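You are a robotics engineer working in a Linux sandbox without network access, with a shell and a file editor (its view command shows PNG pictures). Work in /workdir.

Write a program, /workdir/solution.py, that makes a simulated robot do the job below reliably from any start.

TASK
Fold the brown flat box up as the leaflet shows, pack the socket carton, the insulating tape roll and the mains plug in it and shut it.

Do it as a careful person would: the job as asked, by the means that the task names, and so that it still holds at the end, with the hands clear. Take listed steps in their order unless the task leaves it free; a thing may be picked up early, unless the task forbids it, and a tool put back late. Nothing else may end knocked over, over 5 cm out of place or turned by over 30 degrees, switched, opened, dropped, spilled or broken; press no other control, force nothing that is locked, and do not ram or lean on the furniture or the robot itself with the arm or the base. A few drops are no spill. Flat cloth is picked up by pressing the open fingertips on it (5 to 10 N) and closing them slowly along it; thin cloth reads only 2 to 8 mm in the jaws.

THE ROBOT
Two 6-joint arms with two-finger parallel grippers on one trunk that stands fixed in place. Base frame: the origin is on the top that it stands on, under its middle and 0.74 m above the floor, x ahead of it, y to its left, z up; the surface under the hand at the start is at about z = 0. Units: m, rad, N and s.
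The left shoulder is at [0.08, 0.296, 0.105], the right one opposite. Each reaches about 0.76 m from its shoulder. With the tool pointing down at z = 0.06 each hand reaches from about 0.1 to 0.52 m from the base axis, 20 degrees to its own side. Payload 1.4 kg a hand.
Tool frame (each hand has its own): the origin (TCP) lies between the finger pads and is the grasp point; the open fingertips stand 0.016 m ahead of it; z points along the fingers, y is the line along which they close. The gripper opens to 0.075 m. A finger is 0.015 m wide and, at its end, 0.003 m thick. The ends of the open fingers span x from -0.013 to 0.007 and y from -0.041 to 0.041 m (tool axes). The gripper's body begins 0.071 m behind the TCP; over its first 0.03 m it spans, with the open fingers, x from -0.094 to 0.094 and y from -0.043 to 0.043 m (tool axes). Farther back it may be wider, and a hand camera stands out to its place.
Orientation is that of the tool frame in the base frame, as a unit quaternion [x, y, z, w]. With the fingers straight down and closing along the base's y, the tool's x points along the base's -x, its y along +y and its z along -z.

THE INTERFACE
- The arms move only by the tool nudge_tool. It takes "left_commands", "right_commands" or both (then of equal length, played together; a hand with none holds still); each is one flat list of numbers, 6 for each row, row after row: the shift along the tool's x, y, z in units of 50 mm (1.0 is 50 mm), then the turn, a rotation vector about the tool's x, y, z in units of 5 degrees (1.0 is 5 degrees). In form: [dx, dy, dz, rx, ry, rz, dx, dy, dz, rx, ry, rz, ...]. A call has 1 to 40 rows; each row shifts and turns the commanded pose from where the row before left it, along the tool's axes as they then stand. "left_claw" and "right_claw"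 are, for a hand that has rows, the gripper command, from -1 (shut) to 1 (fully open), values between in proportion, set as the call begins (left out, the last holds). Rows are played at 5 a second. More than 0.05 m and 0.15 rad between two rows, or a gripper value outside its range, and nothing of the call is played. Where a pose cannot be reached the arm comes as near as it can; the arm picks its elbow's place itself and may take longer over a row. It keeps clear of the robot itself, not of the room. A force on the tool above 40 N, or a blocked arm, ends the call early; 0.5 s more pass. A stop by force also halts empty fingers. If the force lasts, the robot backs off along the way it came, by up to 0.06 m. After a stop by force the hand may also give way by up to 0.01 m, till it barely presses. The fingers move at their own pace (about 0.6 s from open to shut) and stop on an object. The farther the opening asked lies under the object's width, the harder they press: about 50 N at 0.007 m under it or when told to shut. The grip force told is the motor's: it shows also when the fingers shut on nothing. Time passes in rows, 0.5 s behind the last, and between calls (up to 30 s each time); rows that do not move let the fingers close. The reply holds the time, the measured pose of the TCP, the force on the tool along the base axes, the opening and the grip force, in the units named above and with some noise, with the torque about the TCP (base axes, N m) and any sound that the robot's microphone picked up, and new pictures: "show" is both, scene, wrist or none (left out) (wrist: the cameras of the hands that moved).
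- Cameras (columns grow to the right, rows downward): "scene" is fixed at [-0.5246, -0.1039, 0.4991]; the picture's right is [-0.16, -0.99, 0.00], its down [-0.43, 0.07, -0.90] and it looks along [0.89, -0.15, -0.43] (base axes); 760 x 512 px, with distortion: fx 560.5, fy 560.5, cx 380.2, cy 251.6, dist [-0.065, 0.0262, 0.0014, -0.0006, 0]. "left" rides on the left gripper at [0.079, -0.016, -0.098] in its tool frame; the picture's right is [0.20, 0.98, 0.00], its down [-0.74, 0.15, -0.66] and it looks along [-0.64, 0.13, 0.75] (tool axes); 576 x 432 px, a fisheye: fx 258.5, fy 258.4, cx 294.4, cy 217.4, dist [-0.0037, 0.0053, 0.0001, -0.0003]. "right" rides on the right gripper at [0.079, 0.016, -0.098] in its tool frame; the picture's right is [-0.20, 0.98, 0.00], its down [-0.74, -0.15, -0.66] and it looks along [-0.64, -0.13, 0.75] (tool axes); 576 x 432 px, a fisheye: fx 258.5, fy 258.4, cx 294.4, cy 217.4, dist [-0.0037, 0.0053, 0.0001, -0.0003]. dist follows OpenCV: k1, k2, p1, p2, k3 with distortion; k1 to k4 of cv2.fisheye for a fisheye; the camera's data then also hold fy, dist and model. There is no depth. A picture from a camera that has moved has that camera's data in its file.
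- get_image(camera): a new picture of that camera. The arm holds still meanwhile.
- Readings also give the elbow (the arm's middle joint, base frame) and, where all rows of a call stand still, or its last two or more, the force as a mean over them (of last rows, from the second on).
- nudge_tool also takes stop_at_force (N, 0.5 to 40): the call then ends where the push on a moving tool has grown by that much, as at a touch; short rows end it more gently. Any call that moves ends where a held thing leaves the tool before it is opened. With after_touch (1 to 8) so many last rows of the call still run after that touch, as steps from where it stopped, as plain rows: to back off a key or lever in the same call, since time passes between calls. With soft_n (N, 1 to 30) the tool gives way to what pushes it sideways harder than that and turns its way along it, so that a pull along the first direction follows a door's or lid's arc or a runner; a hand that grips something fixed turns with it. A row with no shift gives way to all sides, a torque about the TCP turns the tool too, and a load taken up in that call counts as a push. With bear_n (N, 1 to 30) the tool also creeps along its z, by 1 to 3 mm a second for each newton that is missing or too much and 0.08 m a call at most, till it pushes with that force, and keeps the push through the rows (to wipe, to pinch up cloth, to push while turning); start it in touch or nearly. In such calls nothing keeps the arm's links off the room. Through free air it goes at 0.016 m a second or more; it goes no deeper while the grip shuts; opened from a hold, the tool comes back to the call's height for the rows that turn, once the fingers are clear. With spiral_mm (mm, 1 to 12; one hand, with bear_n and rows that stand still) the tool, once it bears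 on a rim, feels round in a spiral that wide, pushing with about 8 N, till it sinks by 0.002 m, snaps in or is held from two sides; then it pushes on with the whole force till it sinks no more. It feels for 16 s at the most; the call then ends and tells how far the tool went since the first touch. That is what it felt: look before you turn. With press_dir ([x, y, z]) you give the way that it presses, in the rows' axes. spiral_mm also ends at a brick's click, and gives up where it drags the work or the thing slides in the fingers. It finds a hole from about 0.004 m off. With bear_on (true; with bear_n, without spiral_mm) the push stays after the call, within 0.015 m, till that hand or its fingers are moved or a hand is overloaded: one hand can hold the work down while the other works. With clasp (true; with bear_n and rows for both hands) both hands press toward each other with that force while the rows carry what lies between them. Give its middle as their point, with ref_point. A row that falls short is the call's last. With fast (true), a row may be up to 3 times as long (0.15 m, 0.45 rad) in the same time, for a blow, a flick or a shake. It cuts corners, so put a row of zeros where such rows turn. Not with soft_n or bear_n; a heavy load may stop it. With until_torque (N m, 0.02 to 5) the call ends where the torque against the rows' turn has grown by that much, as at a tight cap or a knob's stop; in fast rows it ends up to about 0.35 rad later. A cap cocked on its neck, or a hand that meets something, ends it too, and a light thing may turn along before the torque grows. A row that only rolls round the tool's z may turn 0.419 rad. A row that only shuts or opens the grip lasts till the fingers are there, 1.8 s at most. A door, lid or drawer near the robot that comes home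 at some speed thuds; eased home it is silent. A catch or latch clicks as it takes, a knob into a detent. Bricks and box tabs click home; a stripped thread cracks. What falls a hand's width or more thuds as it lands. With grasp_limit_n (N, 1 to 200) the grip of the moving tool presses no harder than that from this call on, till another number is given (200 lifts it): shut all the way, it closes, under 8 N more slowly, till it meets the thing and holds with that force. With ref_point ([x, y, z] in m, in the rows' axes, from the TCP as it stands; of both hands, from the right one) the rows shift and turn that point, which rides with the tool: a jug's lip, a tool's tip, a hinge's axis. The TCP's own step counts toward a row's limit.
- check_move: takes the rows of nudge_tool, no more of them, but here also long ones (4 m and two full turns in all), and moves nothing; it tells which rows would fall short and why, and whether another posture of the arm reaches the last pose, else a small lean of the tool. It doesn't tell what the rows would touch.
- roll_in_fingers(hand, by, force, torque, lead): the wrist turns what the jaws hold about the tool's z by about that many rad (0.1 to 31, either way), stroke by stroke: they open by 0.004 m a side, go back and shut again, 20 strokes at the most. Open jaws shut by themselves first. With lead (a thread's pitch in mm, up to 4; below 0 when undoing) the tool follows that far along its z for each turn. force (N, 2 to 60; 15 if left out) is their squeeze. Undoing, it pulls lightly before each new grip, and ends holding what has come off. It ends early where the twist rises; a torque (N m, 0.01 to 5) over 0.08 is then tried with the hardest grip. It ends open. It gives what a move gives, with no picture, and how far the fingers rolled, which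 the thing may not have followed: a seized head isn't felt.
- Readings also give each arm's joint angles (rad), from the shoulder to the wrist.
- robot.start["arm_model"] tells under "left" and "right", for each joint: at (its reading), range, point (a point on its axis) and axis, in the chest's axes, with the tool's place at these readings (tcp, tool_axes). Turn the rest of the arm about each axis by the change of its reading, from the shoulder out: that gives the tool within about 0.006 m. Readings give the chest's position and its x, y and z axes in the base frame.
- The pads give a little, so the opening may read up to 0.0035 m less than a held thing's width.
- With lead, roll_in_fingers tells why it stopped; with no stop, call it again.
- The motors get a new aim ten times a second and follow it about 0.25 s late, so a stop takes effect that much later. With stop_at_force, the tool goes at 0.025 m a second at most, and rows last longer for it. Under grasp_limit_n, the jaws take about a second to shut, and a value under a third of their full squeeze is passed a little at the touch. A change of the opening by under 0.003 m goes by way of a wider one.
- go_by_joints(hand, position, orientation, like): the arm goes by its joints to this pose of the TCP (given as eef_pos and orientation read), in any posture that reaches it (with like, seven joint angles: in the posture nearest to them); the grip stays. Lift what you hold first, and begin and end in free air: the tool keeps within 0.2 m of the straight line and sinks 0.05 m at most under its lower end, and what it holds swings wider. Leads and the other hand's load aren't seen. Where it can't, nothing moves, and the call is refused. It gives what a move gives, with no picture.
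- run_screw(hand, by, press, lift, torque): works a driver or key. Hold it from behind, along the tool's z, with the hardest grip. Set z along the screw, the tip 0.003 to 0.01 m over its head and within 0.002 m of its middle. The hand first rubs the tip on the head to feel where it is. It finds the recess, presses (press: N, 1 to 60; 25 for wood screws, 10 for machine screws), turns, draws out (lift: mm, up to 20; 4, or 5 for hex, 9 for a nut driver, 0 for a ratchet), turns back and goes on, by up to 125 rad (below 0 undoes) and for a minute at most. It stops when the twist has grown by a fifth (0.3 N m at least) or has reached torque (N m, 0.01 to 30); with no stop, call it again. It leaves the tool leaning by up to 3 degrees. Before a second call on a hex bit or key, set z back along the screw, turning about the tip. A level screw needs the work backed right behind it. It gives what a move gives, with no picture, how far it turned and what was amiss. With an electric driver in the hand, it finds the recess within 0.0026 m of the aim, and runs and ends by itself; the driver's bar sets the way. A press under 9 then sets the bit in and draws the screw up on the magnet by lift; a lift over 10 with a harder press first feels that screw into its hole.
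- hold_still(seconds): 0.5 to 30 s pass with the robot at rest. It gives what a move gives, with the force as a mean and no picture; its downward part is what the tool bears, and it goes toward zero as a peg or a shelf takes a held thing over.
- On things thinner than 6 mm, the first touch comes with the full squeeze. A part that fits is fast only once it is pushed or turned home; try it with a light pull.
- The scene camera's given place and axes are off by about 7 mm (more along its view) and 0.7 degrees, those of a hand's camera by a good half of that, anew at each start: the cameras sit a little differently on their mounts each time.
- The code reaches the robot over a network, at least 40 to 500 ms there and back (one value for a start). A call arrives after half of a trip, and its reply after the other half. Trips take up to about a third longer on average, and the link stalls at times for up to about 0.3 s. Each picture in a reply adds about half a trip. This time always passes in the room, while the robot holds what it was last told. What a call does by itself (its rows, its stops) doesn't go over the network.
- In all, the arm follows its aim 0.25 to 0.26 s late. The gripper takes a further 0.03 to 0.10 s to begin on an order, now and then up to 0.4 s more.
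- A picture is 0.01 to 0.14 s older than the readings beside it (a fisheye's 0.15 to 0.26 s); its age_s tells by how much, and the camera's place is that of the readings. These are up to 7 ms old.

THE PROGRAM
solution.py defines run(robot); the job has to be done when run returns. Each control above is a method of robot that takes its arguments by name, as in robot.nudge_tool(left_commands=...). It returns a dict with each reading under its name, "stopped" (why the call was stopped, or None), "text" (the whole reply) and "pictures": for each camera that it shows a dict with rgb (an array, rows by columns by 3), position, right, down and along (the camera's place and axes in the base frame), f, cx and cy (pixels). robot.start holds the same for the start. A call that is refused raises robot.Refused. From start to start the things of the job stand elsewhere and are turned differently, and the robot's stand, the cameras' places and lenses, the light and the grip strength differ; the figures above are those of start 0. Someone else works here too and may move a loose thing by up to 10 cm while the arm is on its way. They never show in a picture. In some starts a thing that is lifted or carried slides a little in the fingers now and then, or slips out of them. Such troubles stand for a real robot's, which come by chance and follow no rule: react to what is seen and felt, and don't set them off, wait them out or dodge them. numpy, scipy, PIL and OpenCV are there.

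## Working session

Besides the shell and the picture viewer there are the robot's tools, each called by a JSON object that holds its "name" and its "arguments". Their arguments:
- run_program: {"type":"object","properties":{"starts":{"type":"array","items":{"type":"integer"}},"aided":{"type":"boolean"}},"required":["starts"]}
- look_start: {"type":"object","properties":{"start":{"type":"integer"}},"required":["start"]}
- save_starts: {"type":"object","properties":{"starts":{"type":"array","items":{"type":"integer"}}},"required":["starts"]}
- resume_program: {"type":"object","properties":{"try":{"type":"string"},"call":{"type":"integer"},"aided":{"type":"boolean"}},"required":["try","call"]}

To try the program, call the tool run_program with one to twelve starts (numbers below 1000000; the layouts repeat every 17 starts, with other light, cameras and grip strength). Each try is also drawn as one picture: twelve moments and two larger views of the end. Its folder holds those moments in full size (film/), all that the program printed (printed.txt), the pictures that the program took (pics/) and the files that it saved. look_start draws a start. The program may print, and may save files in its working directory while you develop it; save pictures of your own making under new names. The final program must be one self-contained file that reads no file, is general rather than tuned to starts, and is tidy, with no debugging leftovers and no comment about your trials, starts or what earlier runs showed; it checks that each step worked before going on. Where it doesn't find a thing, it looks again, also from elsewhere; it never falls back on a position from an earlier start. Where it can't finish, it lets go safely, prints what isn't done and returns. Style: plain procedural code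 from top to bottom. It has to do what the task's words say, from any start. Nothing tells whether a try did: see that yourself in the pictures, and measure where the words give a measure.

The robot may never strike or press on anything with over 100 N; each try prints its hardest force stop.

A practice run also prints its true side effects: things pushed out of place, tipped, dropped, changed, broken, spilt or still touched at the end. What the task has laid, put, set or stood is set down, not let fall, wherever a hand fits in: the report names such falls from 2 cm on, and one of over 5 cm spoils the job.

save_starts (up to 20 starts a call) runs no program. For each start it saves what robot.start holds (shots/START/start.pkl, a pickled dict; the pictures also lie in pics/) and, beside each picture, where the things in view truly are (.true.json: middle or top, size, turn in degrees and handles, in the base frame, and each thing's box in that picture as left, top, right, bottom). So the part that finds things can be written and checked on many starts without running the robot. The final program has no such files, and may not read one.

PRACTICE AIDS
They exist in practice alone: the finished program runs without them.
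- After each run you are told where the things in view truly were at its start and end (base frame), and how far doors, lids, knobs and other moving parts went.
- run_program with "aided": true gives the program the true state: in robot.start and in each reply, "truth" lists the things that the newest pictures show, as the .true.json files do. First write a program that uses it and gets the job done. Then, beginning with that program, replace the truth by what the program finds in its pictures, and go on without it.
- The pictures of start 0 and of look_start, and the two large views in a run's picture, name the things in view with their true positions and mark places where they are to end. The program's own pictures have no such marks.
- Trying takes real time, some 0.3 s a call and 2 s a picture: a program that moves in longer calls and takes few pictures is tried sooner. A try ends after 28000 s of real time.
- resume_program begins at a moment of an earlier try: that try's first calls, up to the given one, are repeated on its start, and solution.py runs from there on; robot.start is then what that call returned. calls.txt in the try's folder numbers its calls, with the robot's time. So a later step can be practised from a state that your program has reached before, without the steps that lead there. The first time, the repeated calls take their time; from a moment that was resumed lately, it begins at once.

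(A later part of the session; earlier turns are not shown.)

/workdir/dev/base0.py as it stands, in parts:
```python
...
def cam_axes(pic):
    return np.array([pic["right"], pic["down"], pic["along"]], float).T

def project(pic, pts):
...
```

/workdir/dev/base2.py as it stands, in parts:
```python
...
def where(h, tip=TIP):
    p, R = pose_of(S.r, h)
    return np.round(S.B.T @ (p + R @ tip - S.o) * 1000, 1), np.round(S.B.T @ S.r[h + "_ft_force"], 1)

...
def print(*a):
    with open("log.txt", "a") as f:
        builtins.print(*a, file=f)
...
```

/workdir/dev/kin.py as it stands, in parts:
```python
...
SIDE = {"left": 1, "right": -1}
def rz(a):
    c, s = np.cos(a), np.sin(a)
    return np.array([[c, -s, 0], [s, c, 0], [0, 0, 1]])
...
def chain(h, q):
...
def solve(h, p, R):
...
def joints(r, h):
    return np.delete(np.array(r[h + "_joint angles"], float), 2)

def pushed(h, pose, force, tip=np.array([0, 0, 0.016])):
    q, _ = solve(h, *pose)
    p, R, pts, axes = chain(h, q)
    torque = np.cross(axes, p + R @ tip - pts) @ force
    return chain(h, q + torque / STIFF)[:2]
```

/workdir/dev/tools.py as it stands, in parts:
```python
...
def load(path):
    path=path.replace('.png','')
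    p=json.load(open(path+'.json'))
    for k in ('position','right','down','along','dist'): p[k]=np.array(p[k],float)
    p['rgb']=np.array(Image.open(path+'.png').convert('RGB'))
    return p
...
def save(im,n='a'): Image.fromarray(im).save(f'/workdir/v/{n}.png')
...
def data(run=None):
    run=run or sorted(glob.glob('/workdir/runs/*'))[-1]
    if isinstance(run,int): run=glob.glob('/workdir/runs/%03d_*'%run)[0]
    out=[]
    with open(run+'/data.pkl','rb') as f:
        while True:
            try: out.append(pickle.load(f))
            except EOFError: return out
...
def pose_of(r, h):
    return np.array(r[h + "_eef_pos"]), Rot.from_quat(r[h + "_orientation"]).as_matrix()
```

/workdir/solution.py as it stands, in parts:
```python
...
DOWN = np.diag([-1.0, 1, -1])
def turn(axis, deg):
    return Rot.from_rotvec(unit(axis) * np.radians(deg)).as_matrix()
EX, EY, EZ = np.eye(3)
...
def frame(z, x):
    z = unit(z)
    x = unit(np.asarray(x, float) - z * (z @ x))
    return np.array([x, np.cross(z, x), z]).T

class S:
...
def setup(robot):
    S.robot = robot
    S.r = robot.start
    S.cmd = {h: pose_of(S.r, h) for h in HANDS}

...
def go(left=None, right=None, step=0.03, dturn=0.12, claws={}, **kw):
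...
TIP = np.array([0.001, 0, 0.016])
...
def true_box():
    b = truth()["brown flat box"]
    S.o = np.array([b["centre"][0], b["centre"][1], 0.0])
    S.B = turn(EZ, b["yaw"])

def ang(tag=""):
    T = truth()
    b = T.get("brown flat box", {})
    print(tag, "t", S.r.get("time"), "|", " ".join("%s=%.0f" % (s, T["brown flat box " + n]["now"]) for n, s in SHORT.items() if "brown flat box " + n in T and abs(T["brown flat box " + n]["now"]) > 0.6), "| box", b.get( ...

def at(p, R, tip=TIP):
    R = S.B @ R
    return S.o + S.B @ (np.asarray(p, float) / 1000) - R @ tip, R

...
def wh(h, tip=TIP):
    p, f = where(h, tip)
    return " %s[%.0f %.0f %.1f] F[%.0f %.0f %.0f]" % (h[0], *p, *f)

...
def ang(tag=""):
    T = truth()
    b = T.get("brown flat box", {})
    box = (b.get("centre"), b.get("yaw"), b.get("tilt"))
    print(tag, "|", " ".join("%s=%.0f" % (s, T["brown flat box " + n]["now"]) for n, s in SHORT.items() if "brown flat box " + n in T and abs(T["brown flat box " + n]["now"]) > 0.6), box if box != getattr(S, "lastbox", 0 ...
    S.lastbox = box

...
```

{"name": "run_program", "arguments": {"starts": [2,23], "aided": true}}

```text
start 2: the program ran to its end; ended at 255 s after 148 calls; force stops 0; side effects: none; picture: runs/012_start2/film.png
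truly, at the start (base frame, m): brown flat box middle [0.275, -0.038, 0.002], turned 93.0 degrees; socket carton middle [0.197, -0.431, 0.013], turned -90.0 degrees; brown flat box inside top [0.273, -0.038, 0.003], turned 93.0 degrees; insulating tape roll middle [0.09, 0.14, 0.009], turned -172.0 degrees; mains plug middle [0.232, 0.222, 0.01], turned 81.0 degrees; brown flat box left front ear middle [0.367, -0.147, 0.002], turned to -0.0 degrees (shut 90.0, open 0.0); brown flat box left side middle [0.28, -0.152, 0.002], turned to 0.0 degrees (shut 90.0, open 0.0); brown flat box right front ear middle [0.356, 0.081, 0.002], turned to -0.0 degrees (shut 90.0, open 0.0); brown flat box left back ear middle [0.197, -0.155, 0.002], turned to 0.0 degrees (shut 90.0, open 0.0); brown flat box right side middle [0.269, 0.076, 0.002], turned to 0.0 degrees (shut 90.0, open 0.0); brown flat box wall top middle [0.385, -0.032, 0.002], turned to -0.0 degrees (shut 90.0, open 0.0); brown flat box inner wall middle [0.41, -0.031, 0.002], turned to -0.0 degrees (shut 90.0, open 0.0); brown flat box front wall middle [0.359, -0.033, 0.002], turned to -0.0 degrees (shut 90.0, open 0.0); brown flat box right back ear middle [0.186, 0.072, 0.002], turned to 0.0 degrees (shut 90.0, open 0.0); brown flat box left lid wing middle [0.114, -0.149, 0.002], turned to 0.0 degrees (shut 90.0, open 0.0); brown flat box back wall middle [0.191, -0.042, 0.002], turned to -0.0 degrees (shut 90.0, open 0.0)
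truly, at the end (base frame, m): brown flat box middle [0.275, -0.038, 0.002], turned 93.0 degrees; socket carton middle [0.197, -0.431, 0.013], turned -90.0 degrees; brown flat box inside top [0.273, -0.038, 0.003], turned 93.0 degrees; insulating tape roll middle [0.09, 0.14, 0.009], turned -172.0 degrees; mains plug middle [0.232, 0.222, 0.01], turned 81.0 degrees; brown flat box left side middle [0.28, -0.152, 0.002], turned to 0.0 degrees (shut 90.0, open 0.0); brown flat box left back ear middle [0.197, -0.155, 0.002], turned to 0.0 degrees (shut 90.0, open 0.0); brown flat box left front ear middle [0.367, -0.147, 0.002], turned to -0.0 degrees (shut 90.0, open 0.0); brown flat box back wall middle [0.191, -0.042, 0.002], turned to -0.0 degrees (shut 90.0, open 0.0); brown flat box front wall middle [0.359, -0.033, 0.002], turned to -0.0 degrees (shut 90.0, open 0.0); brown flat box left lid wing middle [0.114, -0.149, 0.002], turned to 0.0 degrees (shut 90.0, open 0.0); brown flat box wall top middle [0.385, -0.032, 0.002], turned to -0.0 degrees (shut 90.0, open 0.0); brown flat box inner wall middle [0.41, -0.031, 0.002], turned to -0.0 degrees (shut 90.0, open 0.0); brown flat box lid middle [0.112, -0.046, 0.002], turned to -0.0 degrees (shut 90.0, open 0.0); brown flat box right side middle [0.269, 0.076, 0.002], turned to 0.0 degrees (shut 90.0, open 0.0); brown flat box right back ear middle [0.186, 0.072, 0.002], turned to 0.0 degrees (shut 90.0, open 0.0)
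truly, parts that move: brown flat box left front ear turns from 90 (shut) to 0 (open) degrees: -0 at the start, -0 to -0 on the way, -0 at the end; brown flat box left side turns from 90 (shut) to 0 (open) degrees: 0 at the start, 0 to 0 on the way, 0 at the end; brown flat box right front ear turns from 90 (shut) to 0 (open) degrees: -0 at the start, -0 to -0 on the way, -0 at the end; brown flat box left back ear turns from 90 (shut) to 0 (open) degrees: 0 at the start, 0 to 0 on the way, 0 at the end; brown flat box right side turns from 90 (shut) to 0 (open) degrees: 0 at the start, 0 to 0 on the way, 0 at the end; brown flat box wall top turns from 90 (shut) to 0 (open) degrees: -0 at the start, -0 to -0 on the way, -0 at the end; brown flat box inner wall turns from 90 (shut) to 0 (open) degrees: -0 at the start, -0 to -0 on the way, -0 at the end; brown flat box front wall turns from 90 (shut) to 0 (open) degrees: -0 at the start, -0 to -0 on the way, -0 at the end

start 23: the program ran to its end; ended at 311 s after 148 calls; force stops 0; side effects: none; picture: runs/012_start23/film.png
truly, at the start (base frame, m): brown flat box middle [0.25, -0.032, 0.002], turned 114.0 degrees; socket carton middle [0.262, -0.412, 0.013], turned -134.0 degrees; brown flat box inside top [0.248, -0.033, 0.003], turned 114.0 degrees; insulating tape roll middle [0.304, 0.182, 0.009], turned -113.0 degrees; mains plug middle [0.171, 0.202, 0.01], turned 178.0 degrees; brown flat box left side middle [0.295, -0.137, 0.002], turned to 0.0 degrees (shut 90.0, open 0.0); brown flat box left front ear middle [0.375, -0.102, 0.002], turned to -0.0 degrees (shut 90.0, open 0.0); brown flat box right front ear middle [0.283, 0.107, 0.002], turned to -0.0 degrees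 (shut 90.0, open 0.0); brown flat box left back ear middle [0.219, -0.17, 0.002], turned to 0.0 degrees (shut 90.0, open 0.0); brown flat box inner wall middle [0.374, 0.022, 0.002], turned to 0.0 degrees (shut 90.0, open 0.0); brown flat box left lid wing middle [0.139, -0.194, 0.002], turned to 0.0 degrees (shut 90.0, open 0.0); brown flat box wall top middle [0.351, 0.012, 0.002], turned to -0.0 degrees (shut 90.0, open 0.0); brown flat box right side middle [0.204, 0.072, 0.002], turned to 0.0 degrees (shut 90.0, open 0.0); brown flat box front wall middle [0.327, 0.001, 0.002], turned to -0.0 degrees (shut 90.0, open 0.0); brown flat box back wall middle [0.172, -0.066, 0.002], turned to -0.0 degrees (shut 90.0, open 0.0); brown flat box lid middle [0.1, -0.098, 0.002], turned to -0.0 degrees (shut 90.0, open 0.0)
truly, at the end (base frame, m): brown flat box middle [0.25, -0.032, 0.002], turned 114.0 degrees; socket carton middle [0.262, -0.412, 0.013], turned -134.0 degrees; brown flat box inside top [0.248, -0.033, 0.003], turned 114.0 degrees; insulating tape roll middle [0.304, 0.182, 0.009], turned -113.0 degrees; mains plug middle [0.171, 0.202, 0.01], turned 178.0 degrees; brown flat box left back ear middle [0.219, -0.17, 0.002], turned to 0.0 degrees (shut 90.0, open 0.0); brown flat box left lid wing middle [0.139, -0.194, 0.002], turned to 0.0 degrees (shut 90.0, open 0.0); brown flat box back wall middle [0.172, -0.066, 0.002], turned to -0.0 degrees (shut 90.0, open 0.0); brown flat box left side middle [0.295, -0.137, 0.002], turned to 0.0 degrees (shut 90.0, open 0.0); brown flat box lid middle [0.1, -0.098, 0.002], turned to -0.0 degrees (shut 90.0, open 0.0); brown flat box lid flap middle [0.032, -0.128, 0.002], turned to 0.0 degrees (shut 90.0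, open 0.0); brown flat box left front ear middle [0.375, -0.102, 0.002], turned to -0.0 degrees (shut 90.0, open 0.0); brown flat box front wall middle [0.327, 0.001, 0.002], turned to -0.0 degrees (shut 90.0, open 0.0); brown flat box right back ear middle [0.127, 0.039, 0.002], turned to 0.0 degrees (shut 90.0, open 0.0); brown flat box right lid wing middle [0.056, -0.004, 0.002], turned to 0.0 degrees (shut 90.0, open 0.0); brown flat box wall top middle [0.351, 0.012, 0.002], turned to -0.0 degrees (shut 90.0, open 0.0)
truly, parts that move: brown flat box left side turns from 90 (shut) to 0 (open) degrees: 0 at the start, 0 to 0 on the way, 0 at the end; brown flat box left front ear turns from 90 (shut) to 0 (open) degrees: -0 at the start, -0 to -0 on the way, -0 at the end; brown flat box right front ear turns from 90 (shut) to 0 (open) degrees: -0 at the start, -0 to -0 on the way, -0 at the end; brown flat box left back ear turns from 90 (shut) to 0 (open) degrees: 0 at the start, 0 to 0 on the way, 0 at the end; brown flat box inner wall turns from 90 (shut) to 0 (open) degrees: 0 at the start, 0 to 0 on the way, 0 at the end; brown flat box left lid wing turns from 90 (shut) to 0 (open) degrees: 0 at the start, 0 to 0 on the way, 0 at the end; brown flat box wall top turns from 90 (shut) to 0 (open) degrees: -0 at the start, -0 to -0 on the way, -0 at the end; brown flat box right side turns from 90 (shut) to 0 (open) degrees: 0 at the start, 0 to 0 on the way, 0 at the end
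```

```bash
cd /workdir; python3 - <<'E'
import sys; sys.path.insert(0,'/workdir/dev')
from tools import *
ims=[]
for run in (12,13):
    D=[r for r in data(run) if r['pictures']]
    for r in (D[3],D[20],D[45]):
        ims.append(np.rot90(list(r['pictures'].values())[0]['rgb'],2))
save(np.vstack([np.hstack(ims[:3]),np.hstack(ims[3:])]))
E
```

```text
Traceback (most recent call last):
  File "<stdin>", line 5, in <module>
  File "/workdir/dev/tools.py", line 39, in data
    if isinstance(run,int): run=glob.glob('/workdir/runs/%03d_*'%run)[0]
                                ~~~~~~~~~~~~~~~~~~~~~~~~~~~~~~~~~~~~~^^^
IndexError: list index out of range
```

View /workdir/v/a.png

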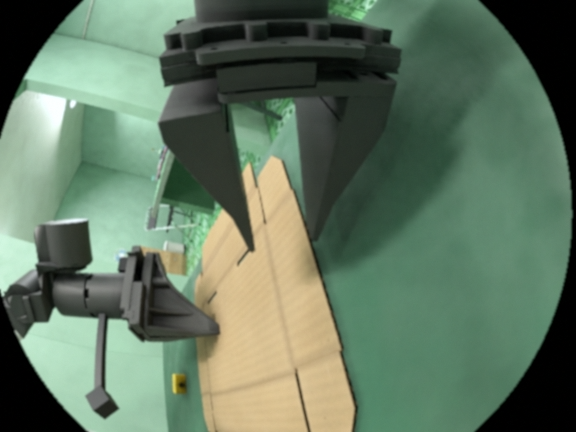

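```bash
cd /workdir; cat > dev/pnp.py <<'E'
import sys; sys.path.insert(0,'/workdir/dev')
from tools import *
from scipy.optimize import least_squares
HALF=[(0,-156),(34,-156),(34,-159.5),(68,-159.5),(68,-156),(87,-156),(89.5,-113.5),(89.5,-106.5),(91.5,-106.5),(91.5,-58.5),(94.5,-58.5),(94.5,-115.5),(125,-115.5),(135.5,-96),(135.5,-58.5),(137,-58.5),(137,58.5),(135.5,58.5),(135.5,93),(125,112),(94.5,112),(94.5,58.5),(91.5,58.5),(91.5,106.5),(87,106.5),(87,114),(100,122),(112,134),(124.5,155),(124.5,201),(87,214),(87,220),(83,220),(71,258),(0,258)]
def outline(half): return np.array(list(half)+[(-x,y) for x,y in half[-2:0:-1]],float)/1000
def samples(O,gap=0.004):
    P=[];N=[];I=[]
    for i,(a,b) in enumerate(zip(O,np.roll(O,-1,0))):
        L=np.linalg.norm(b-a)
        if L<0.006: continue
        t=(b-a)/L
        for s in np.arange(0.003,L-0.002,gap):
            P.append([*(a+t*s),0.003]);N.append([t[1],-t[0],0]);I.append(i)
    return np.array(P),np.array(N),np.array(I)
def pick(im,uv): return cv2.remap(im,uv[...,0].astype(np.float32),uv[...,1].astype(np.float32),cv2.INTER_LINEAR)
def moved(pic,x):
    R=Rot.from_rotvec(x[3:]).as_matrix()
    return dict(pic,position=pic['position']+x[:3],right=R@pic['right'],down=R@pic['down'],along=R@pic['along'])
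def match(pic,P,N,w):
    f=cv2.GaussianBlur(pic['rgb'].astype(np.float32),(0,0),0.7)
    uv=project(pic,P);t=project(pic,P+np.cross([0,0,1],N)*1e-4)-uv
    n=np.c_[t[:,1],-t[:,0]];n/=np.linalg.norm(n,axis=1,keepdims=True)
    sc=np.sum(n*(project(pic,P+N*1e-4)-uv),1)/1e-4;n*=np.sign(sc)[:,None]
    s=np.arange(-w-3,w+3.01,0.5)
    pr=pick(f,uv[:,None]+n[:,None]*s[None,:,None])
    br=(pr[...,0]-pr[...,1])/(pr[...,0]+pr[...,1]+10)
    g=(pr[:,5:-7,0]-pr[:,7:-5,0])
    ok=(br[:,:-12]>0.03)&(pr[:,:-12,0]>70)
    gg=g*ok
    k=np.clip(np.argmax(gg,1),1,g.shape[1]-2);i=np.arange(len(P))
    d=s[6:-6][k]+0.25*(g[i,k-1]-g[i,k+1])/np.minimum(g[i,k-1]-2*g[i,k]+g[i,k+1],-1e-3)
    good=(gg[i,k]>8)&(br[i,k+12]<-0.06)&(abs(d)<w)&(np.hypot(uv[:,0]-288,uv[:,1]-216)<270)&(uv[:,1]>5)&(uv[:,1]<427)
    return good,uv+n*d[:,None],n,abs(sc)
def pnp(pic,P,N):
    x=np.zeros(6)
    for w in (40,25,12,6,3,2.5):
        good,m,n,sc=match(moved(pic,x),P,N,w)
        f=lambda x: np.r_[np.sum((project(moved(pic,x),P[good])-m[good])*n[good],1),x[:3]/0.02*w]
        o=least_squares(f,x,loss='cauchy',f_scale=w/6);x=o.x
    return x,good,o.fun[:-3],sc,m,n,o.jac
if __name__=='__main__':
    P0,N0,I=samples(outline(HALF))
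    acc=[[] for _ in P0];out=[];ims=[]
    for run in ('runs/012_start2','runs/012_start23'):
        for r in data(run):
            if not r['pictures']: continue
            h,pic=list(r['pictures'].items())[0]
            b=[t for t in r['truth'] if t['name']=='brown flat box'] or [b];b=b[0]
            B=rz(np.radians(b['yaw']));o=np.r_[b['centre'][:2],0]
            P=P0@B.T+o;N=N0@B.T
            x,good,res,sc,m,n,J=pnp(pic,P,N)
            for i,e,s in zip(np.where(good)[0],res,sc[good]):
                if s>700 and np.median(abs(res))<0.8: acc[i].append(-e/s*1000)
            out.append((run,h,joints(r,h),x,good.sum(),np.median(abs(res))))
            if len(out)%9==0:
                print(run[-7:],h,np.round(x[:3]*1000,1),np.round(np.degrees(x[3:]),1),good.sum(),round(np.median(abs(res)),2))
                im=pic['rgb'].copy()
                for u,g in zip(project(moved(pic,x),P),good): cv2.circle(im,tuple(np.round(u).astype(int)),1,(255,0,0) if g else (0,0,255),-1)
                ims.append(np.rot90(im,2))
    ims=ims[::3]
    save(np.vstack([np.hstack(ims[:3]),np.hstack(ims[3:6])]))
    n=len(HALF)
    for i in range(n-1):
        a=[acc[k] for k in np.where(I==i)[0]];b=[acc[k] for k in np.where(I==2*n-3-i)[0]][::-1]
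        if a: print(HALF[i],HALF[i+1],np.round([np.median(u+v) if len(u+v)>4 else np.nan for u,v in zip(a,b)],1)[::max(1,len(a)//6)])
E
time python3 dev/pnp.py
```

```text
_start2 left [ 0.8 10.9  1. ] [4.  0.4 3. ] 217 0.19
_start2 left [ 4.8 -1.7 -1.4] [4.5 0.9 2.4] 166 0.12
_start2 left [0.5 2.8 4.4] [3.8 0.1 2.3] 189 0.22
_start2 left [2.8 6.6 0. ] [ 2.9 -1.7  2.5] 193 0.18
_start2 right [-1.9  1.5 -1.1] [-1.3 -0.3  0.4] 167 0.21
_start2 right [-3.1  3.1 -4.3] [-1.2 -0.3  0.4] 193 0.24
_start2 right [-0.  0. -0.] [-0.7  0.1  0.2] 0 nan
_start2 right [0. 0. 0.] [0. 0. 0.] 0 nan
start23 left [14.4 19.2  0.7] [ 4.7 -0.3 -2.2] 213 0.17
start23 left [ 8.4 12.4  9.7] [ 2.6  2.3 -2.6] 200 0.16
start23 left [ 8.  13.7  6.5] [ 3.5  1.1 -2.6] 223 0.22
start23 left [ 0.4  5.1 -5.3] [ 4.1  0.6 -1.8] 181 0.21
start23 right [-17.1   1.7  -1.5] [ 1.1 -3.1  1.9] 201 0.2
start23 right [-22.1   0.3   0.7] [-1.  -7.7 -0.7] 45 0.1
start23 right [-14.2  11.8  -2.2] [-2.8 -3.7  1.7] 75 0.14
start23 right [-1.5  6.1  4. ] [-0.7 -3.3  1.5] 63 0.07
(0, -156) (34, -156) [ 0.   0.   0.   0.   0.   0.1 -0.  -0. ]
(34, -159.5) (68, -159.5) [-0.5 -0.4 -0.5 -0.3 -0.3 -0.4 -0.4 -0.5]
(68, -156) (87, -156) [-0.  -0.  -0.1 -0.1]
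(87, -156) (89.5, -113.5) [-0.3 -0.3 -0.3 -0.3 -0.2 -0.2 -0.1 -0.1 -0.1 -0.1]
(89.5, -113.5) (89.5, -106.5) [-0.1]
(91.5, -106.5) (91.5, -58.5) [nan nan nan nan nan nan nan nan nan nan nan]
(94.5, -58.5) (94.5, -115.5) [ nan  nan  nan  nan  nan  nan -1.1]
(94.5, -115.5) (125, -115.5) [0.3 0.2 0.2 0.2 0.1 0.2 0.1]
(125, -115.5) (135.5, -96) [ 0.4  0.2  0.1 -0.  -0.2]
(135.5, -96) (135.5, -58.5) [-0.  -0.  -0.  -0.  -0.1 -0.1 -0.1 -0.2 -0.2]
(137, -58.5) (137, 58.5) [0.1 0.1 0.1 0.1 0.  0.  0. ]
(135.5, 58.5) (135.5, 93) [-0.4 -0.4 -0.4 -0.4 -0.4 -0.5 -0.5 -0.5]
(135.5, 93) (125, 112) [-0.4 -0.4 -0.2 -0.1  0.1]
(125, 112) (94.5, 112) [0.3 0.2 0.2 0.2 0.3 0.3 0.3]
(94.5, 112) (94.5, 58.5) [-0.6  nan -0.3 -0.3 -0.3 -0.2  nan]
(91.5, 58.5) (91.5, 106.5) [ nan  0.1 -0.  -0.  -0.  -0.  -0.  -0.  -0.  -0.  -0.1]
(87, 106.5) (87, 114) [0.6]
(87, 114) (100, 122) [0.7 1.6 1.7]
(100, 122) (112, 134) [1.8 1.5 1.2]
(112, 134) (124.5, 155) [0.6 0.6 0.5 0.2 0. ]
(124.5, 155) (124.5, 201) [-0.2 -0.1 -0.1 -0.1 -0.  -0.  -0.2 -0.2 -0.1 -0.2 -0.3]
(124.5, 201) (87, 214) [ nan -0.5 -0.3  0.   0.1  0.3  0.3  0.6  1. ]
(87, 214) (87, 220) [1.]
(83, 220) (71, 258) [ 0.1  0.1  0.1  0.1  0.  -0.1 -0.   nan  nan]
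(71, 258) (0, 258) [nan nan nan nan nan nan nan nan nan]
numpy/_core/fromnumeric.py:3860: RuntimeWarning: Mean of empty slice.
  return _methods._mean(a, axis=axis, dtype=dtype,
numpy/_core/_methods.py:144: RuntimeWarning: invalid value encountered in scalar divide
  ret = ret.dtype.type(ret / rcount)

real	0m8.457s
user	0m7.262s
sys	0m1.096s
```

View /workdir/v/a.png

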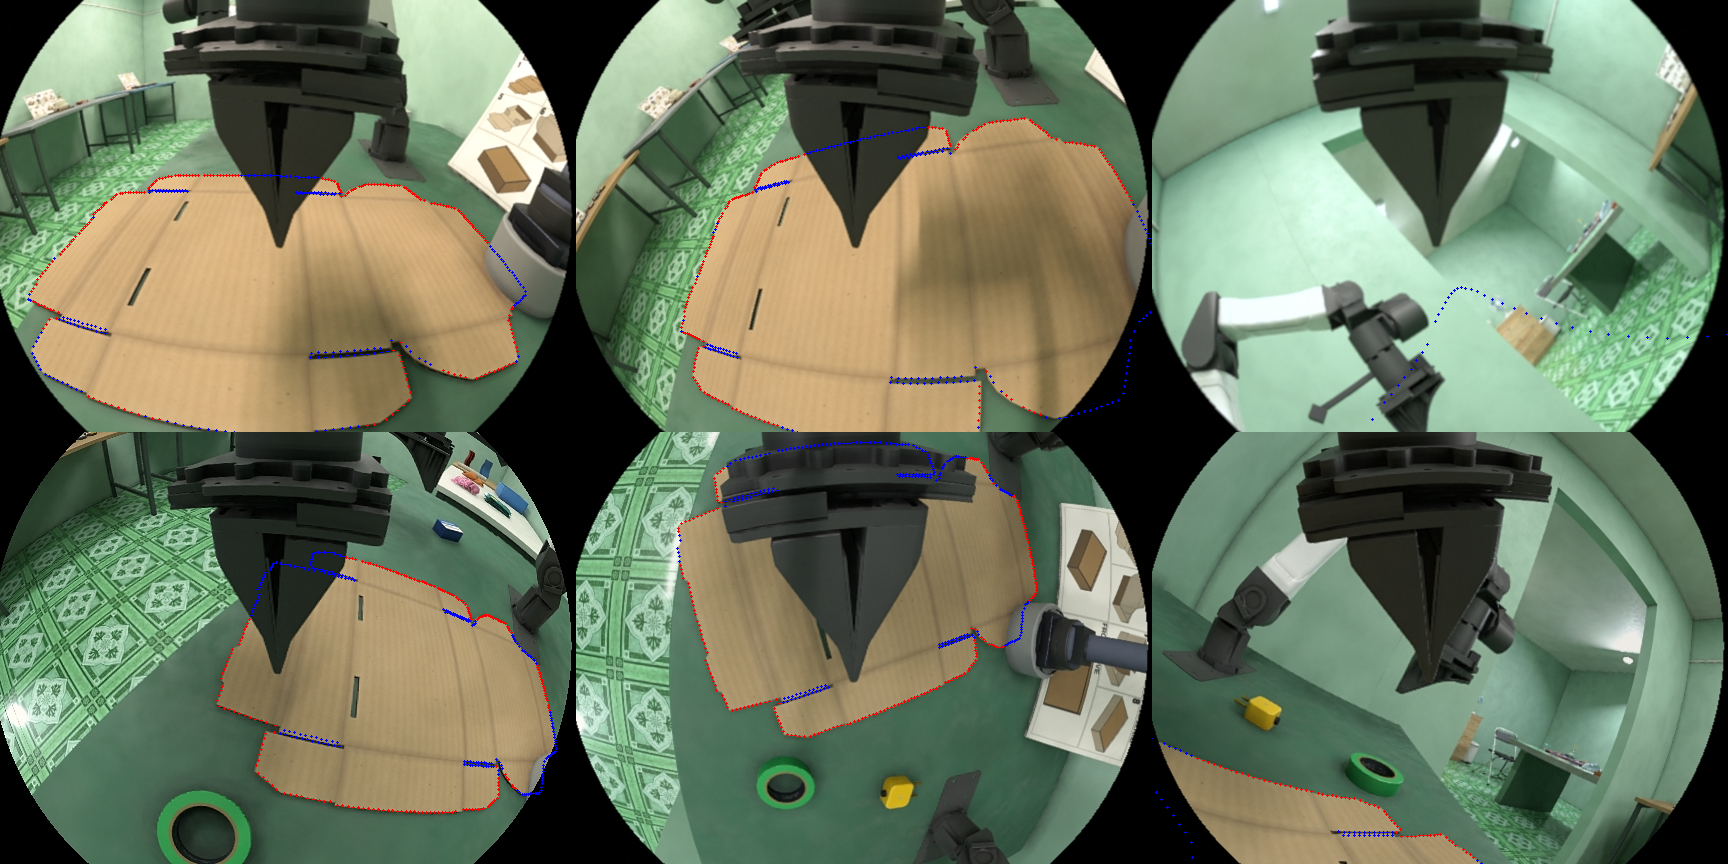

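```bash
cd /workdir; cat runs/012_*/log.txt; python3 - <<'E'
import sys; sys.path.insert(0,'/workdir/dev')
from tools import *
for run in ('runs/012_start2','runs/012_start23'):
    D=data(run);last={'left':0,'right':0};n=0
    for i,r in enumerate(D):
        for h in last:
            p,R=pose_of(r,h);e=np.degrees(Rot.from_matrix(R@r['cmd'][h][1].T).magnitude())+np.linalg.norm(p-r['cmd'][h][0])*300
            if abs(e-last[h])>3 and n<2: n+=1;print(run,i,h,round(e,1),[(k,v) for k,v in r.items() if k not in D[0] and 'mean' not in k and 'allow' not in k],r['stopped'],joints(r,h),solve(h,*r['cmd'][h]))
            last[h]=e
    print(set(k for r in D for k in r)-set(D[0]))
E
cat > dev/errfit.py <<'E'
from pnp import *
import warnings; warnings.simplefilter('ignore')
P0,N0,I=samples(outline(HALF))
def collect(run):
    out={'left':[],'right':[]};prev=None
    D=data(run)
    b=[t for t in D[0]['truth'] if t['name']=='brown flat box'][0]
    B=rz(np.radians(b['yaw']));o=np.r_[b['centre'][:2],0]
    for i,r in enumerate(D):
        if not r['pictures']: continue
        for h,pic in r['pictures'].items():
            if h=='scene': continue
            x,good,res,sc,m,n,J=pnp(pic,P0@B.T+o,N0@B.T)
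            if good.sum()<130 or np.median(abs(res))>0.35: continue
            t=moved(pic,x);p,R=pose_of(r,h)
            out[h].append(dict(q=joints(r,h),dq=joints(r,h)-joints(D[i-2],h),qc=solve(h,*r['cmd'][h])[0],p=t['position'],R=cam_axes(t),p0=pic['position'],R0=cam_axes(pic),o=o))
    return out
if __name__=='__main__':
    for run in sys.argv[1:]:
        pickle.dump(collect(run),open(run+'/views.pkl','wb'))
E
cd dev; python3 errfit.py ../runs/012_start2 ../runs/012_start23; cat > errfit2.py <<'E'
from pnp import *
np.set_printoptions(precision=2)
def grav(h,q):
    p,R,pts,ax=chain(h,q)
    ms=[(1.3,(pts[1]+pts[2])/2,1),(0.9,(pts[2]+pts[3])/2,2),(0.45,pts[4],3),(0.37,pts[4],4),(0.6,pts[4]+R[:,2]*0.07,5)]
    return sum(m*9.81*np.cross(ax,c-pts)@[0,0,-1]*(np.arange(6)<=k) for m,c,k in ms)
for run in sys.argv[1:]:
  for h,V in pickle.load(open(run+'/views.pkl','rb')).items():
    if len(V)<10: continue
    def f(x,use):
        E=[]
        for v in V:
            g=grav(h,v['q'])
            d=x[:6]+use[0]*x[15:21]*g+use[1]*x[21:27]*np.sign(v['dq'])+use[2]*x[27:33]*np.tanh(g/0.03)+use[3]*x[33:39]*(v['q']-V[0]['q'])
            p,R=chain(h,v['q'])[:2];p1,R1=chain(h,v['q']+d)[:2]
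            c=p1+R1@(R.T@(v['p0']-p)+x[6:9]);C=R1@Rot.from_rotvec(x[9:12]).as_matrix()@R.T@v['R0']
            W=rz(x[14]);ct=W@(v['p']-v['o'])+v['o']+[x[12],x[13],0];Ct=W@v['R']
            E.append(np.r_[(c+C[:,2]*0.14-ct-Ct[:,2]*0.14)*1000,np.degrees(Rot.from_matrix(C@Ct.T).as_rotvec())*3])
        return np.r_[np.ravel(E),x[:6]/0.1,x[6:9]/0.008,x[9:12]/0.015,x[12:14]/0.001,x[14]/0.01,x[15:]/0.1]
    for use in [(0,0,0,0),(1,0,0,0),(0,1,0,0),(0,0,1,0),(0,0,0,1),(1,1,1,0),(1,1,1,1)]:
        o=least_squares(f,np.zeros(39),args=(use,),max_nfev=4);E=o.fun[:6*len(V)].reshape(-1,6)
        print(run[-7:],h,len(V),use,E.std(0)/[1,1,1,3,3,3])
        if sum(use) in(0,3): print('   off',np.degrees(o.x[:6]),'cam',o.x[6:9]*1000,np.degrees(o.x[9:12]))
        if sum(use)>=3: print('   ',[np.degrees(o.x[15+6*i:21+6*i]) for i in range(4) if use[i]])
E
python3 errfit2.py ../runs/012_start2 ../runs/012_start23
```

```text
runs/012_start2 101 right 144.1 [('right hand out of reach, approached as far as the arm can', 'row 9 (row 9: joint 6 at its end (1 is at the shoulder); short by 0.003 m and 0.087 rad)')] None [ 0.592 -0.302  2.599  0.265  1.297  2.053] (array([ 1.3373, -0.1638,  2.1986,  0.9796,  1.7525, -1.4764]), np.float64(0.555418408799131))
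runs/012_start2 103 right 196.5 [('right hand out of reach, approached as far as the arm can', 'row 1 (row 1: joint 6 at its end (1 is at the shoulder); short by 0.003 m and 0.105 rad)')] None [ 0.59  -0.302  2.601  0.265  1.295  2.051] (array([ 1.1268,  0.2959,  1.663 ,  1.2798,  1.4541, -0.4961]), np.float64(0.2552255848050009))
{'left_mean force', 'right hand out of reach, approached as far as the arm can', "left joints allow a turn about the tool's z of", 'right_mean force'}
runs/012_start23 83 right 120.5 [('right hand out of reach, approached as far as the arm can', 'row 12 (row 12: joint 6 at its end (1 is at the shoulder); short by 0.003 m and 0.087 rad)')] None [ 0.59  -0.342  2.602  0.38   1.199  2.054] (array([ 1.2824, -0.383 ,  2.3577,  0.9767,  1.6849, -1.8971]), np.float64(0.16194136252488156))
runs/012_start23 85 right 192.7 [('right hand out of reach, approached as far as the arm can', 'row 1 (row 1: joint 6 at its end (1 is at the shoulder); short by 0.003 m and 0.105 rad)')] None [ 0.586 -0.342  2.602  0.384  1.201  2.049] (array([ 1.2037,  0.1753,  1.8144,  1.2782,  1.4866, -0.7854]), np.float64(0.2568338926900311))
{'left_mean force', 'right hand out of reach, approached as far as the arm can', "left joints allow a turn about the tool's z of", 'right_mean force'}
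_start2 left 34 (0, 0, 0, 0) [1.32 0.78 1.17 0.22 0.16 0.22]
   off [-0.72  0.37  0.39  2.39  2.16  2.4 ] cam [ 1.11 -0.74 -0.5 ] [-0.24 -0.   -0.02]
_start2 left 34 (1, 0, 0, 0) [1.16 0.82 1.15 0.23 0.16 0.22]
_start2 left 34 (0, 1, 0, 0) [1.29 0.73 1.06 0.26 0.14 0.19]
_start2 left 34 (0, 0, 1, 0) [1.26 0.71 1.16 0.2  0.16 0.22]
_start2 left 34 (0, 0, 0, 1) [1.27 0.69 1.1  0.25 0.12 0.21]
_start2 left 34 (1, 1, 1, 0) [1.15 0.68 1.06 0.23 0.15 0.19]
   off [-0.67  0.33 -0.28  2.35  2.23  2.42] cam [ 1.15 -0.64  0.38] [-0.19 -0.06 -0.02]
    [array([-0.  ,  0.01,  0.07,  0.35, -0.77, -0.  ]), array([-0.1 , -0.05,  0.06,  0.09, -0.07,  0.05]), array([ 0.  ,  0.33, -0.28,  0.19,  0.08,  0.  ])]
_start2 left 34 (1, 1, 1, 1) [1.03 0.76 1.02 0.22 0.15 0.18]
    [array([-0.  , -0.12,  0.23,  0.43,  1.9 ,  0.  ]), array([-0.05, -0.06,  0.03,  0.08, -0.06,  0.09]), array([-0.  ,  0.81, -0.75,  0.19,  0.06, -0.  ]), array([-0.72,  1.05,  0.37,  0.52,  0.82, -0.11])]
_start2 right 17 (0, 0, 0, 0) [2.07 0.91 1.03 0.23 0.24 0.2 ]
   off [ 0.2  -0.44  1.08 -0.4   0.78 -0.2 ] cam [0.54 1.49 0.51] [ 0.16 -0.15 -0.03]
_start2 right 17 (1, 0, 0, 0) [1.68 0.78 0.85 0.23 0.33 0.21]
_start2 right 17 (0, 1, 0, 0) [1.87 0.82 0.99 0.28 0.26 0.19]
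_start2 right 17 (0, 0, 1, 0) [2.05 0.9  1.02 0.22 0.25 0.2 ]
_start2 right 17 (0, 0, 0, 1) [1.73 0.89 0.79 0.26 0.25 0.18]
_start2 right 17 (1, 1, 1, 0) [1.52 0.71 0.82 0.22 0.34 0.21]
   off [ 0.01 -0.79  0.67 -0.23  0.49 -0.35] cam [0.47 1.23 2.69] [ 0.1  -0.07 -0.05]
    [array([ 0.  ,  0.13, -0.06,  0.89,  1.58,  0.  ]), array([ 0.03,  0.02,  0.03,  0.02,  0.23, -0.08]), array([-0.  , -0.79,  0.67,  0.  ,  0.01,  0.  ])]
_start2 right 17 (1, 1, 1, 1) [0.93 0.8  0.8  0.26 0.25 0.21]
    [array([ 0.  , -0.55,  0.58,  0.26,  6.83, -0.  ]), array([ 0.05, -0.04,  0.  ,  0.03,  0.05,  0.  ]), array([-0.  ,  1.29, -1.03,  0.17,  0.13,  0.  ]), array([-0.66,  4.85,  0.11,  0.06,  2.3 , -0.08])]
start23 left 34 (0, 0, 0, 0) [1.28 0.75 1.31 0.24 0.19 0.18]
   off [-1.7   0.47  0.7   3.3   0.91 -3.05] cam [ 7.07 -2.63 -3.48] [-0.09 -0.27  0.08]
start23 left 34 (1, 0, 0, 0) [1.28 0.93 1.14 0.26 0.15 0.18]
start23 left 34 (0, 1, 0, 0) [1.22 0.72 1.3  0.26 0.16 0.19]
start23 left 34 (0, 0, 1, 0) [1.21 0.84 1.29 0.23 0.14 0.17]
start23 left 34 (0, 0, 0, 1) [1.3  0.82 1.07 0.32 0.16 0.24]
start23 left 34 (1, 1, 1, 0) [1.13 0.85 1.14 0.23 0.15 0.2 ]
   off [-1.65  0.89 -1.14  3.65  0.84 -3.14] cam [ 7.16 -2.56 -1.9 ] [-0.11 -0.37  0.06]
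    [array([ 0.  , -0.08,  0.35,  0.11, -1.36,  0.  ]), array([-0.14,  0.04,  0.19,  0.26, -0.08,  0.03]), array([ 0.  ,  0.89, -1.14,  0.13,  0.15,  0.  ])]
start23 left 34 (1, 1, 1, 1) [1.1  0.86 1.04 0.25 0.15 0.24]
    [array([ 0.  , -0.15,  0.54, -0.21, -3.94,  0.  ]), array([-0.1 ,  0.01,  0.11,  0.23, -0.07,  0.02]), array([ 0.  ,  1.21, -1.77,  0.17,  0.17,  0.  ]), array([-0.62,  0.82,  0.57,  0.23, -1.08,  0.05])]
start23 right 10 (0, 0, 0, 0) [0.93 0.82 0.51 0.27 0.28 0.44]
   off [ 1.49 -0.56  1.7  -3.1   0.47 -2.07] cam [-2.08 -1.58 -0.89] [ 0.4  -0.   -0.01]
start23 right 10 (1, 0, 0, 0) [0.81 0.86 0.49 0.22 0.34 0.34]
start23 right 10 (0, 1, 0, 0) [0.79 0.86 0.49 0.25 0.24 0.33]
start23 right 10 (0, 0, 1, 0) [0.56 0.75 0.6  0.28 0.33 0.27]
start23 right 10 (0, 0, 0, 1) [0.66 0.88 0.47 0.21 0.31 0.23]
start23 right 10 (1, 1, 1, 0) [0.47 0.68 0.45 0.2  0.28 0.19]
   off [ 1.31 -0.56  1.41 -2.77 -3.24 -2.29] cam [-2.25 -1.97  0.8 ] [ 0.46 -0.04 -0.02]
    [array([-0.  ,  0.06, -0.26,  0.43,  0.43, -0.  ]), array([-0.08, -0.  ,  0.01, -0.02, -0.07, -0.33]), array([ 0.  , -0.56,  1.41, -0.12,  3.68,  0.  ])]
start23 right 10 (1, 1, 1, 1) [0.26 0.61 0.4  0.19 0.24 0.18]
    [array([ 0.  , -0.41,  0.25,  0.02,  1.6 , -0.  ]), array([-0.11,  0.01,  0.03, -0.03, -0.08, -0.23]), array([-0.  ,  0.94,  0.14, -0.09,  1.7 , -0.  ]), array([ 1.88,  4.14,  0.15, -0.29,  0.46, -0.18])]cat: 'runs/012_*/log.txt': No such file or directory
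```

```bash
cd /workdir; cat > dev/exp.py <<'E'

def P(h, p, R, F, tip=TIP):
    return pushed(h, at(p, R, tip), S.B @ np.array(F, float), tip)

def run(robot):
    setup(robot); true_box()
    D = frame(-EZ, EY)
    h = "left" if S.o[1] > 0 else "right"
    s = SIDE[h]
    for F, dx, dy, rot in ((3, 0, -25, 0), (6, 0, -25, 0), (12, -s * 25, -10, 0), (5, -s * 20, 0, 15), (5, -s * 30, 0, -25), (5, 0, 70, 0)):
        true_box()
        go(**{h: at([0, 0, 25], D)})
        go(**{h: [at([0, 0, 5], D), P(h, [0, 0, 1], D, [0, 0, -F])]}, step=0.005); ang("press %d" % F + wh(h))
        go(**{h: P(h, [dx, dy, 1], turn(EZ, rot) @ D, [0, 0, -F])}, step=0.004, dturn=0.03); ang(str((dx, dy, rot)) + wh(h))
        go(**{h: at([dx, dy, 25], turn(EZ, rot) @ D)}); ang("up")
    robot.get_image(camera="scene")
    q0 = solve(h, np.array([0.3, s * 0.15, 0.12]), turn(EY, -20) @ DOWN)[0]
    go(**{h: chain(h, q0)[:2]})
    for step in (0.003, 0.008, 0.02):
        for sg in (1, -1, 1, -1):
            q = q0 + sg * 0.08 * np.array([1, 1, -1, 1, 1, 1])
            go(**{h: chain(h, q)[:2]}, step=step, dturn=step * 4)
            e = q - joints(S.r, h)
            go(**{h: chain(h, q)[:2]})
            print(step, sg, np.round(e * 1000), np.round((q - joints(S.r, h)) * 1000))
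E
cat dev/base[012].py dev/kin.py dev/exp.py > solution.py
```

```text
(no output)
```

{"name": "run_program", "arguments": {"starts": [3], "aided": true}}

```text
start 3: the program ran to its end; ended at 82 s after 50 calls; force stops 0; side effects: none; picture: runs/013_start3/film.png
truly, at the start (base frame, m): brown flat box middle [0.225, 0.318, 0.002], turned 107.0 degrees; socket carton middle [0.234, 0.068, 0.013], turned -99.0 degrees; brown flat box inside top [0.223, 0.318, 0.003], turned 107.0 degrees; insulating tape roll middle [0.105, 0.489, 0.009], turned 98.0 degrees; mains plug middle [-0.012, 0.482, 0.01], turned 174.0 degrees; brown flat box inner wall middle [0.354, 0.359, 0.002], turned to -0.0 degrees (shut 90.0, open 0.0); brown flat box left front ear middle [0.342, 0.236, 0.002], turned to -0.0 degrees (shut 90.0, open 0.0); brown flat box wall top middle [0.33, 0.351, 0.002], turned to -0.0 degrees (shut 90.0, open 0.0); brown flat box front wall middle [0.305, 0.344, 0.002], turned to -0.0 degrees (shut 90.0, open 0.0); brown flat box left side middle [0.259, 0.209, 0.002], turned to 0.0 degrees (shut 90.0, open 0.0); brown flat box right front ear middle [0.273, 0.453, 0.002], turned to -0.0 degrees (shut 90.0, open 0.0); brown flat box right side middle [0.19, 0.427, 0.002], turned to 0.0 degrees (shut 90.0, open 0.0); brown flat box left back ear middle [0.179, 0.184, 0.002], turned to 0.0 degrees (shut 90.0, open 0.0); brown flat box back wall middle [0.144, 0.293, 0.002], turned to -0.0 degrees (shut 90.0, open 0.0); brown flat box left lid wing middle [0.098, 0.17, 0.002], turned to 0.0 degrees (shut 90.0, open 0.0); brown flat box lid middle [0.069, 0.269, 0.002], turned to -0.0 degrees (shut 90.0, open 0.0)
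truly, at the end (base frame, m): brown flat box middle [0.204, 0.282, 0.002], turned 105.0 degrees; socket carton middle [0.234, 0.068, 0.013], turned -99.0 degrees; insulating tape roll middle [0.105, 0.489, 0.009], turned 98.0 degrees; mains plug middle [-0.012, 0.482, 0.01], turned 174.0 degrees; brown flat box left front ear middle [0.317, 0.195, 0.002], turned to 0.0 degrees (shut 90.0, open 0.0); brown flat box left side middle [0.234, 0.172, 0.002], turned to 0.1 degrees (shut 90.0, open 0.0); brown flat box front wall middle [0.285, 0.304, 0.002], turned to 0.0 degrees (shut 90.0, open 0.0); brown flat box wall top middle [0.31, 0.311, 0.002], turned to 0.0 degrees (shut 90.0, open 0.0); brown flat box inner wall middle [0.335, 0.318, 0.002], turned to 0.0 degrees (shut 90.0, open 0.0); brown flat box left back ear middle [0.153, 0.15, 0.002], turned to 0.1 degrees (shut 90.0, open 0.0); brown flat box back wall middle [0.122, 0.26, 0.002], turned to -0.0 degrees (shut 90.0, open 0.0); brown flat box left lid wing middle [0.071, 0.139, 0.002], turned to 0.0 degrees (shut 90.0, open 0.0); brown flat box right front ear middle [0.258, 0.415, 0.002], turned to 0.0 degrees (shut 90.0, open 0.0); brown flat box right side middle [0.174, 0.392, 0.002], turned to 0.1 degrees (shut 90.0, open 0.0); brown flat box lid middle [0.046, 0.239, 0.002], turned to -0.0 degrees (shut 90.0, open 0.0); brown flat box right back ear middle [0.093, 0.37, 0.002], turned to 0.1 degrees (shut 90.0, open 0.0)
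truly, parts that move: brown flat box inner wall turns from 90 (shut) to 0 (open) degrees: -0 at the start, -0 to -0 on the way, 0 at the end; brown flat box left front ear turns from 90 (shut) to 0 (open) degrees: -0 at the start, -0 to -0 on the way, 0 at the end; brown flat box wall top turns from 90 (shut) to 0 (open) degrees: -0 at the start, -0 to -0 on the way, 0 at the end; brown flat box front wall turns from 90 (shut) to 0 (open) degrees: -0 at the start, -0 to -0 on the way, 0 at the end; brown flat box left side turns from 90 (shut) to 0 (open) degrees: 0 at the start, 0 to 0.1 on the way, 0.1 at the end; brown flat box right front ear turns from 90 (shut) to 0 (open) degrees: -0 at the start, -0 to -0 on the way, 0 at the end; brown flat box right side turns from 90 (shut) to 0 (open) degrees: 0 at the start, 0 to 0.1 on the way, 0.1 at the end; brown flat box left back ear turns from 90 (shut) to 0 (open) degrees: 0 at the start, 0 to 0.1 on the way, 0.1 at the end
```

```bash
cd /workdir; cat $(bash dev/last)/log.txt
```

```text
press 3 l[-0 1 3.5] F[-0 0 4] |  ([0.225, 0.318, 0.002], 107.0, 0) 
(0, -25, 0) l[0 -5 4.0] F[-1 7 2] |  ([0.228, 0.319, 0.002], 108.0, 0) 
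up |   
press 6 l[0 2 3.4] F[1 1 6] |   
(0, -25, 0) l[1 1 3.6] F[-1 4 5] |   
up |  ([0.229, 0.319, 0.002], 108.0, 0) 
press 12 l[-0 2 3.1] F[1 2 10] |   
(-25, -10, 0) l[-4 2 5.7] F[8 0 15] |  ([0.229, 0.318, 0.002], 108.0, 0) 
up |  ([0.23, 0.315, 0.002], 107.0, 0) 
press 5 l[2 0 4.2] F[0 -1 7] |   
(-20, 0, 15) l[-8 9 5.8] F[6 -4 11] |  ([0.232, 0.311, 0.002], 108.0, 0) 
up |  ([0.233, 0.31, 0.002], 107.0, 0) 
press 5 l[2 -0 3.8] F[-0 -2 6] |   
(-30, 0, -25) l[-22 -5 4.5] F[3 -1 6] |  ([0.23, 0.294, 0.002], 106.0, 0) 
up |  ([0.23, 0.293, 0.002], 106.0, 0) 
press 5 l[1 2 3.9] F[0 0 5] |   
(0, 70, 0) l[-4 36 5.2] F[0 -5 6] |  ([0.205, 0.282, 0.002], 105.0, 0) 
up |  ([0.204, 0.282, 0.002], 105.0, 0) 
0.003 1 [ 39. -14.  14.  17.  18.  42.] [ 39. -14.  14.  17.  18.  42.]
0.003 -1 [ 29. -42.  34.  -3.   5.  27.] [ 31. -38.  34.  -3.   6.  29.]
0.003 1 [ 32. -23.  26.   7.   9.  32.] [ 32. -23.  26.   7.   9.  32.]
0.003 -1 [ 29. -35.  27.   2.   6.  27.] [ 29. -35.  26.   2.   8.  27.]
0.008 1 [ 34. -18.  19.  12.   9.  35.] [ 34. -18.  19.  12.   9.  37.]
0.008 -1 [ 26. -35.  31.  -3.   3.  24.] [ 26. -35.  29.  -3.   3.  22.]
0.008 1 [ 32. -21.  21.  10.   9.  35.] [ 32. -21.  21.  10.   9.  35.]
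0.008 -1 [ 24. -33.  27.   2.   1.  24.] [ 24. -33.  26.   2.  -0.  24.]
0.02 1 [ 35. -14.  16.  12.  15.  35.] [ 35. -14.  16.  12.  16.  37.]
0.02 -1 [ 26. -35.  31.  -3.   1.  25.] [ 26. -35.  27.  -0.   1.  25.]
0.02 1 [ 30. -16.  17.  14.  11.  34.] [ 32. -16.  17.  14.  11.  34.]
0.02 -1 [ 27. -38.  34.  -3.   6.  24.] [ 26. -38.  34.  -3.   5.  22.]
```

```bash
cd /workdir; python3 - <<'E'
import sys; sys.path.insert(0,'/workdir/dev')
from tools import *
D=data()
print(set(k for r in D for k in r)-set(D[0]))
for r in D[:26]:
    p,R=pose_of(r,'left');print(np.round((p-r['cmd']['left'][0])*1000),round(np.degrees(Rot.from_matrix(R@r['cmd']['left'][1].T).magnitude())),end=';')
E
cat > dev/exp.py <<'E'

def P(h, p, R, F, tip=TIP):
    return pushed(h, at(p, R, tip), S.B @ np.array(F, float), tip)

def jump(h, pose):
    t = S.r["time"]
    S.r = S.robot.go_by_joints(hand=h, position=[float(v) for v in pose[0]], orientation=[float(v) for v in Rot.from_matrix(pose[1]).as_quat()], like=[float(v) for v in np.insert(solve(h, *pose)[0], 2, 0)])
    S.cmd[h] = pose
    print("jump", round(S.r["time"] - t, 1), np.round((solve(h, *pose)[0] - joints(S.r, h)) * 1000))

def run(robot):
    setup(robot); true_box()
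    D = frame(-EZ, EY)
    h = "left" if S.o[1] > 0 else "right"
    s = SIDE[h]
    if h == "left":
        jump(h, at([150, 40, 25], D)); go(left=S.cmd[h], claws={h: 0})
        go(left=at([150, 40, 0], D), step=0.004); ang("dn" + wh(h))
        for x in (130, 110, 90, 70, 50, 30, 10, -10):
            go(left=at([x, 40, 0], D), step=0.004); ang(str(x) + wh(h))
        go(left=at([0, 40, 30], D), step=0.01)
    for F, dx, dy, rot in ((3, -s * 40, 0, 0), (6, -s * 50, 0, 0), (3, 0, 40, 0), (3, 0, -40, 20), (3, 0, 40, -20)):
        true_box()
        jump(h, at([0, 30, 25], D)); go(**{h: S.cmd[h]}, claws={h: 0.075})
        go(**{h: [at([0, 30, 5], D), P(h, [0, 30, 1], D, [0, 0, -F])]}, step=0.005); ang("press %d" % F + wh(h))
        go(**{h: P(h, [dx, dy + 30, 1], turn(EZ, rot) @ D, [0, 0, -F])}, step=0.004, dturn=0.03); ang(str((dx, dy, rot)) + wh(h))
        go(**{h: at([dx, dy + 30, 25], turn(EZ, rot) @ D)}); ang("up" + wh(h))
    robot.get_image(camera="scene")
E
cat dev/base[012].py dev/kin.py dev/exp.py > solution.py
```

```text
{'left hand out of reach, approached as far as the arm can', 'right_mean force', 'left_mean force'}
[-0. -1.  2.] 0;[ 2. -0.  5.] 0;[-16.  -5.   5.] 4;[-2. -2. -0.] 1;[ 1. -0.  1.] 1;[ 2. -0.  7.] 1;[-19.  -7.   7.] 4;[-1. -2. -0.] 1;[ 3. -0.  0.] 0;[ 7. -1. 11.] 2;[-7. 13. 14.] 3;[-1.  2. -2.] 1;[ 3.  1. -1.] 1;[2. 2. 7.] 1;[-7.  7.  9.] 3;[-3.  3. -2.] 1;[-1.  1. -0.] 1;[3. 1. 7.] 1;[6. 8. 7.] 2;[-1.  5. -2.] 1;[1. 1. 0.] 0;[ 2. -0.  7.] 1;[35.  4.  7.] 5;[10.  4. -1.] 0;[8. 5. 0.] 0;[11.  4.  0.] 1;
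```

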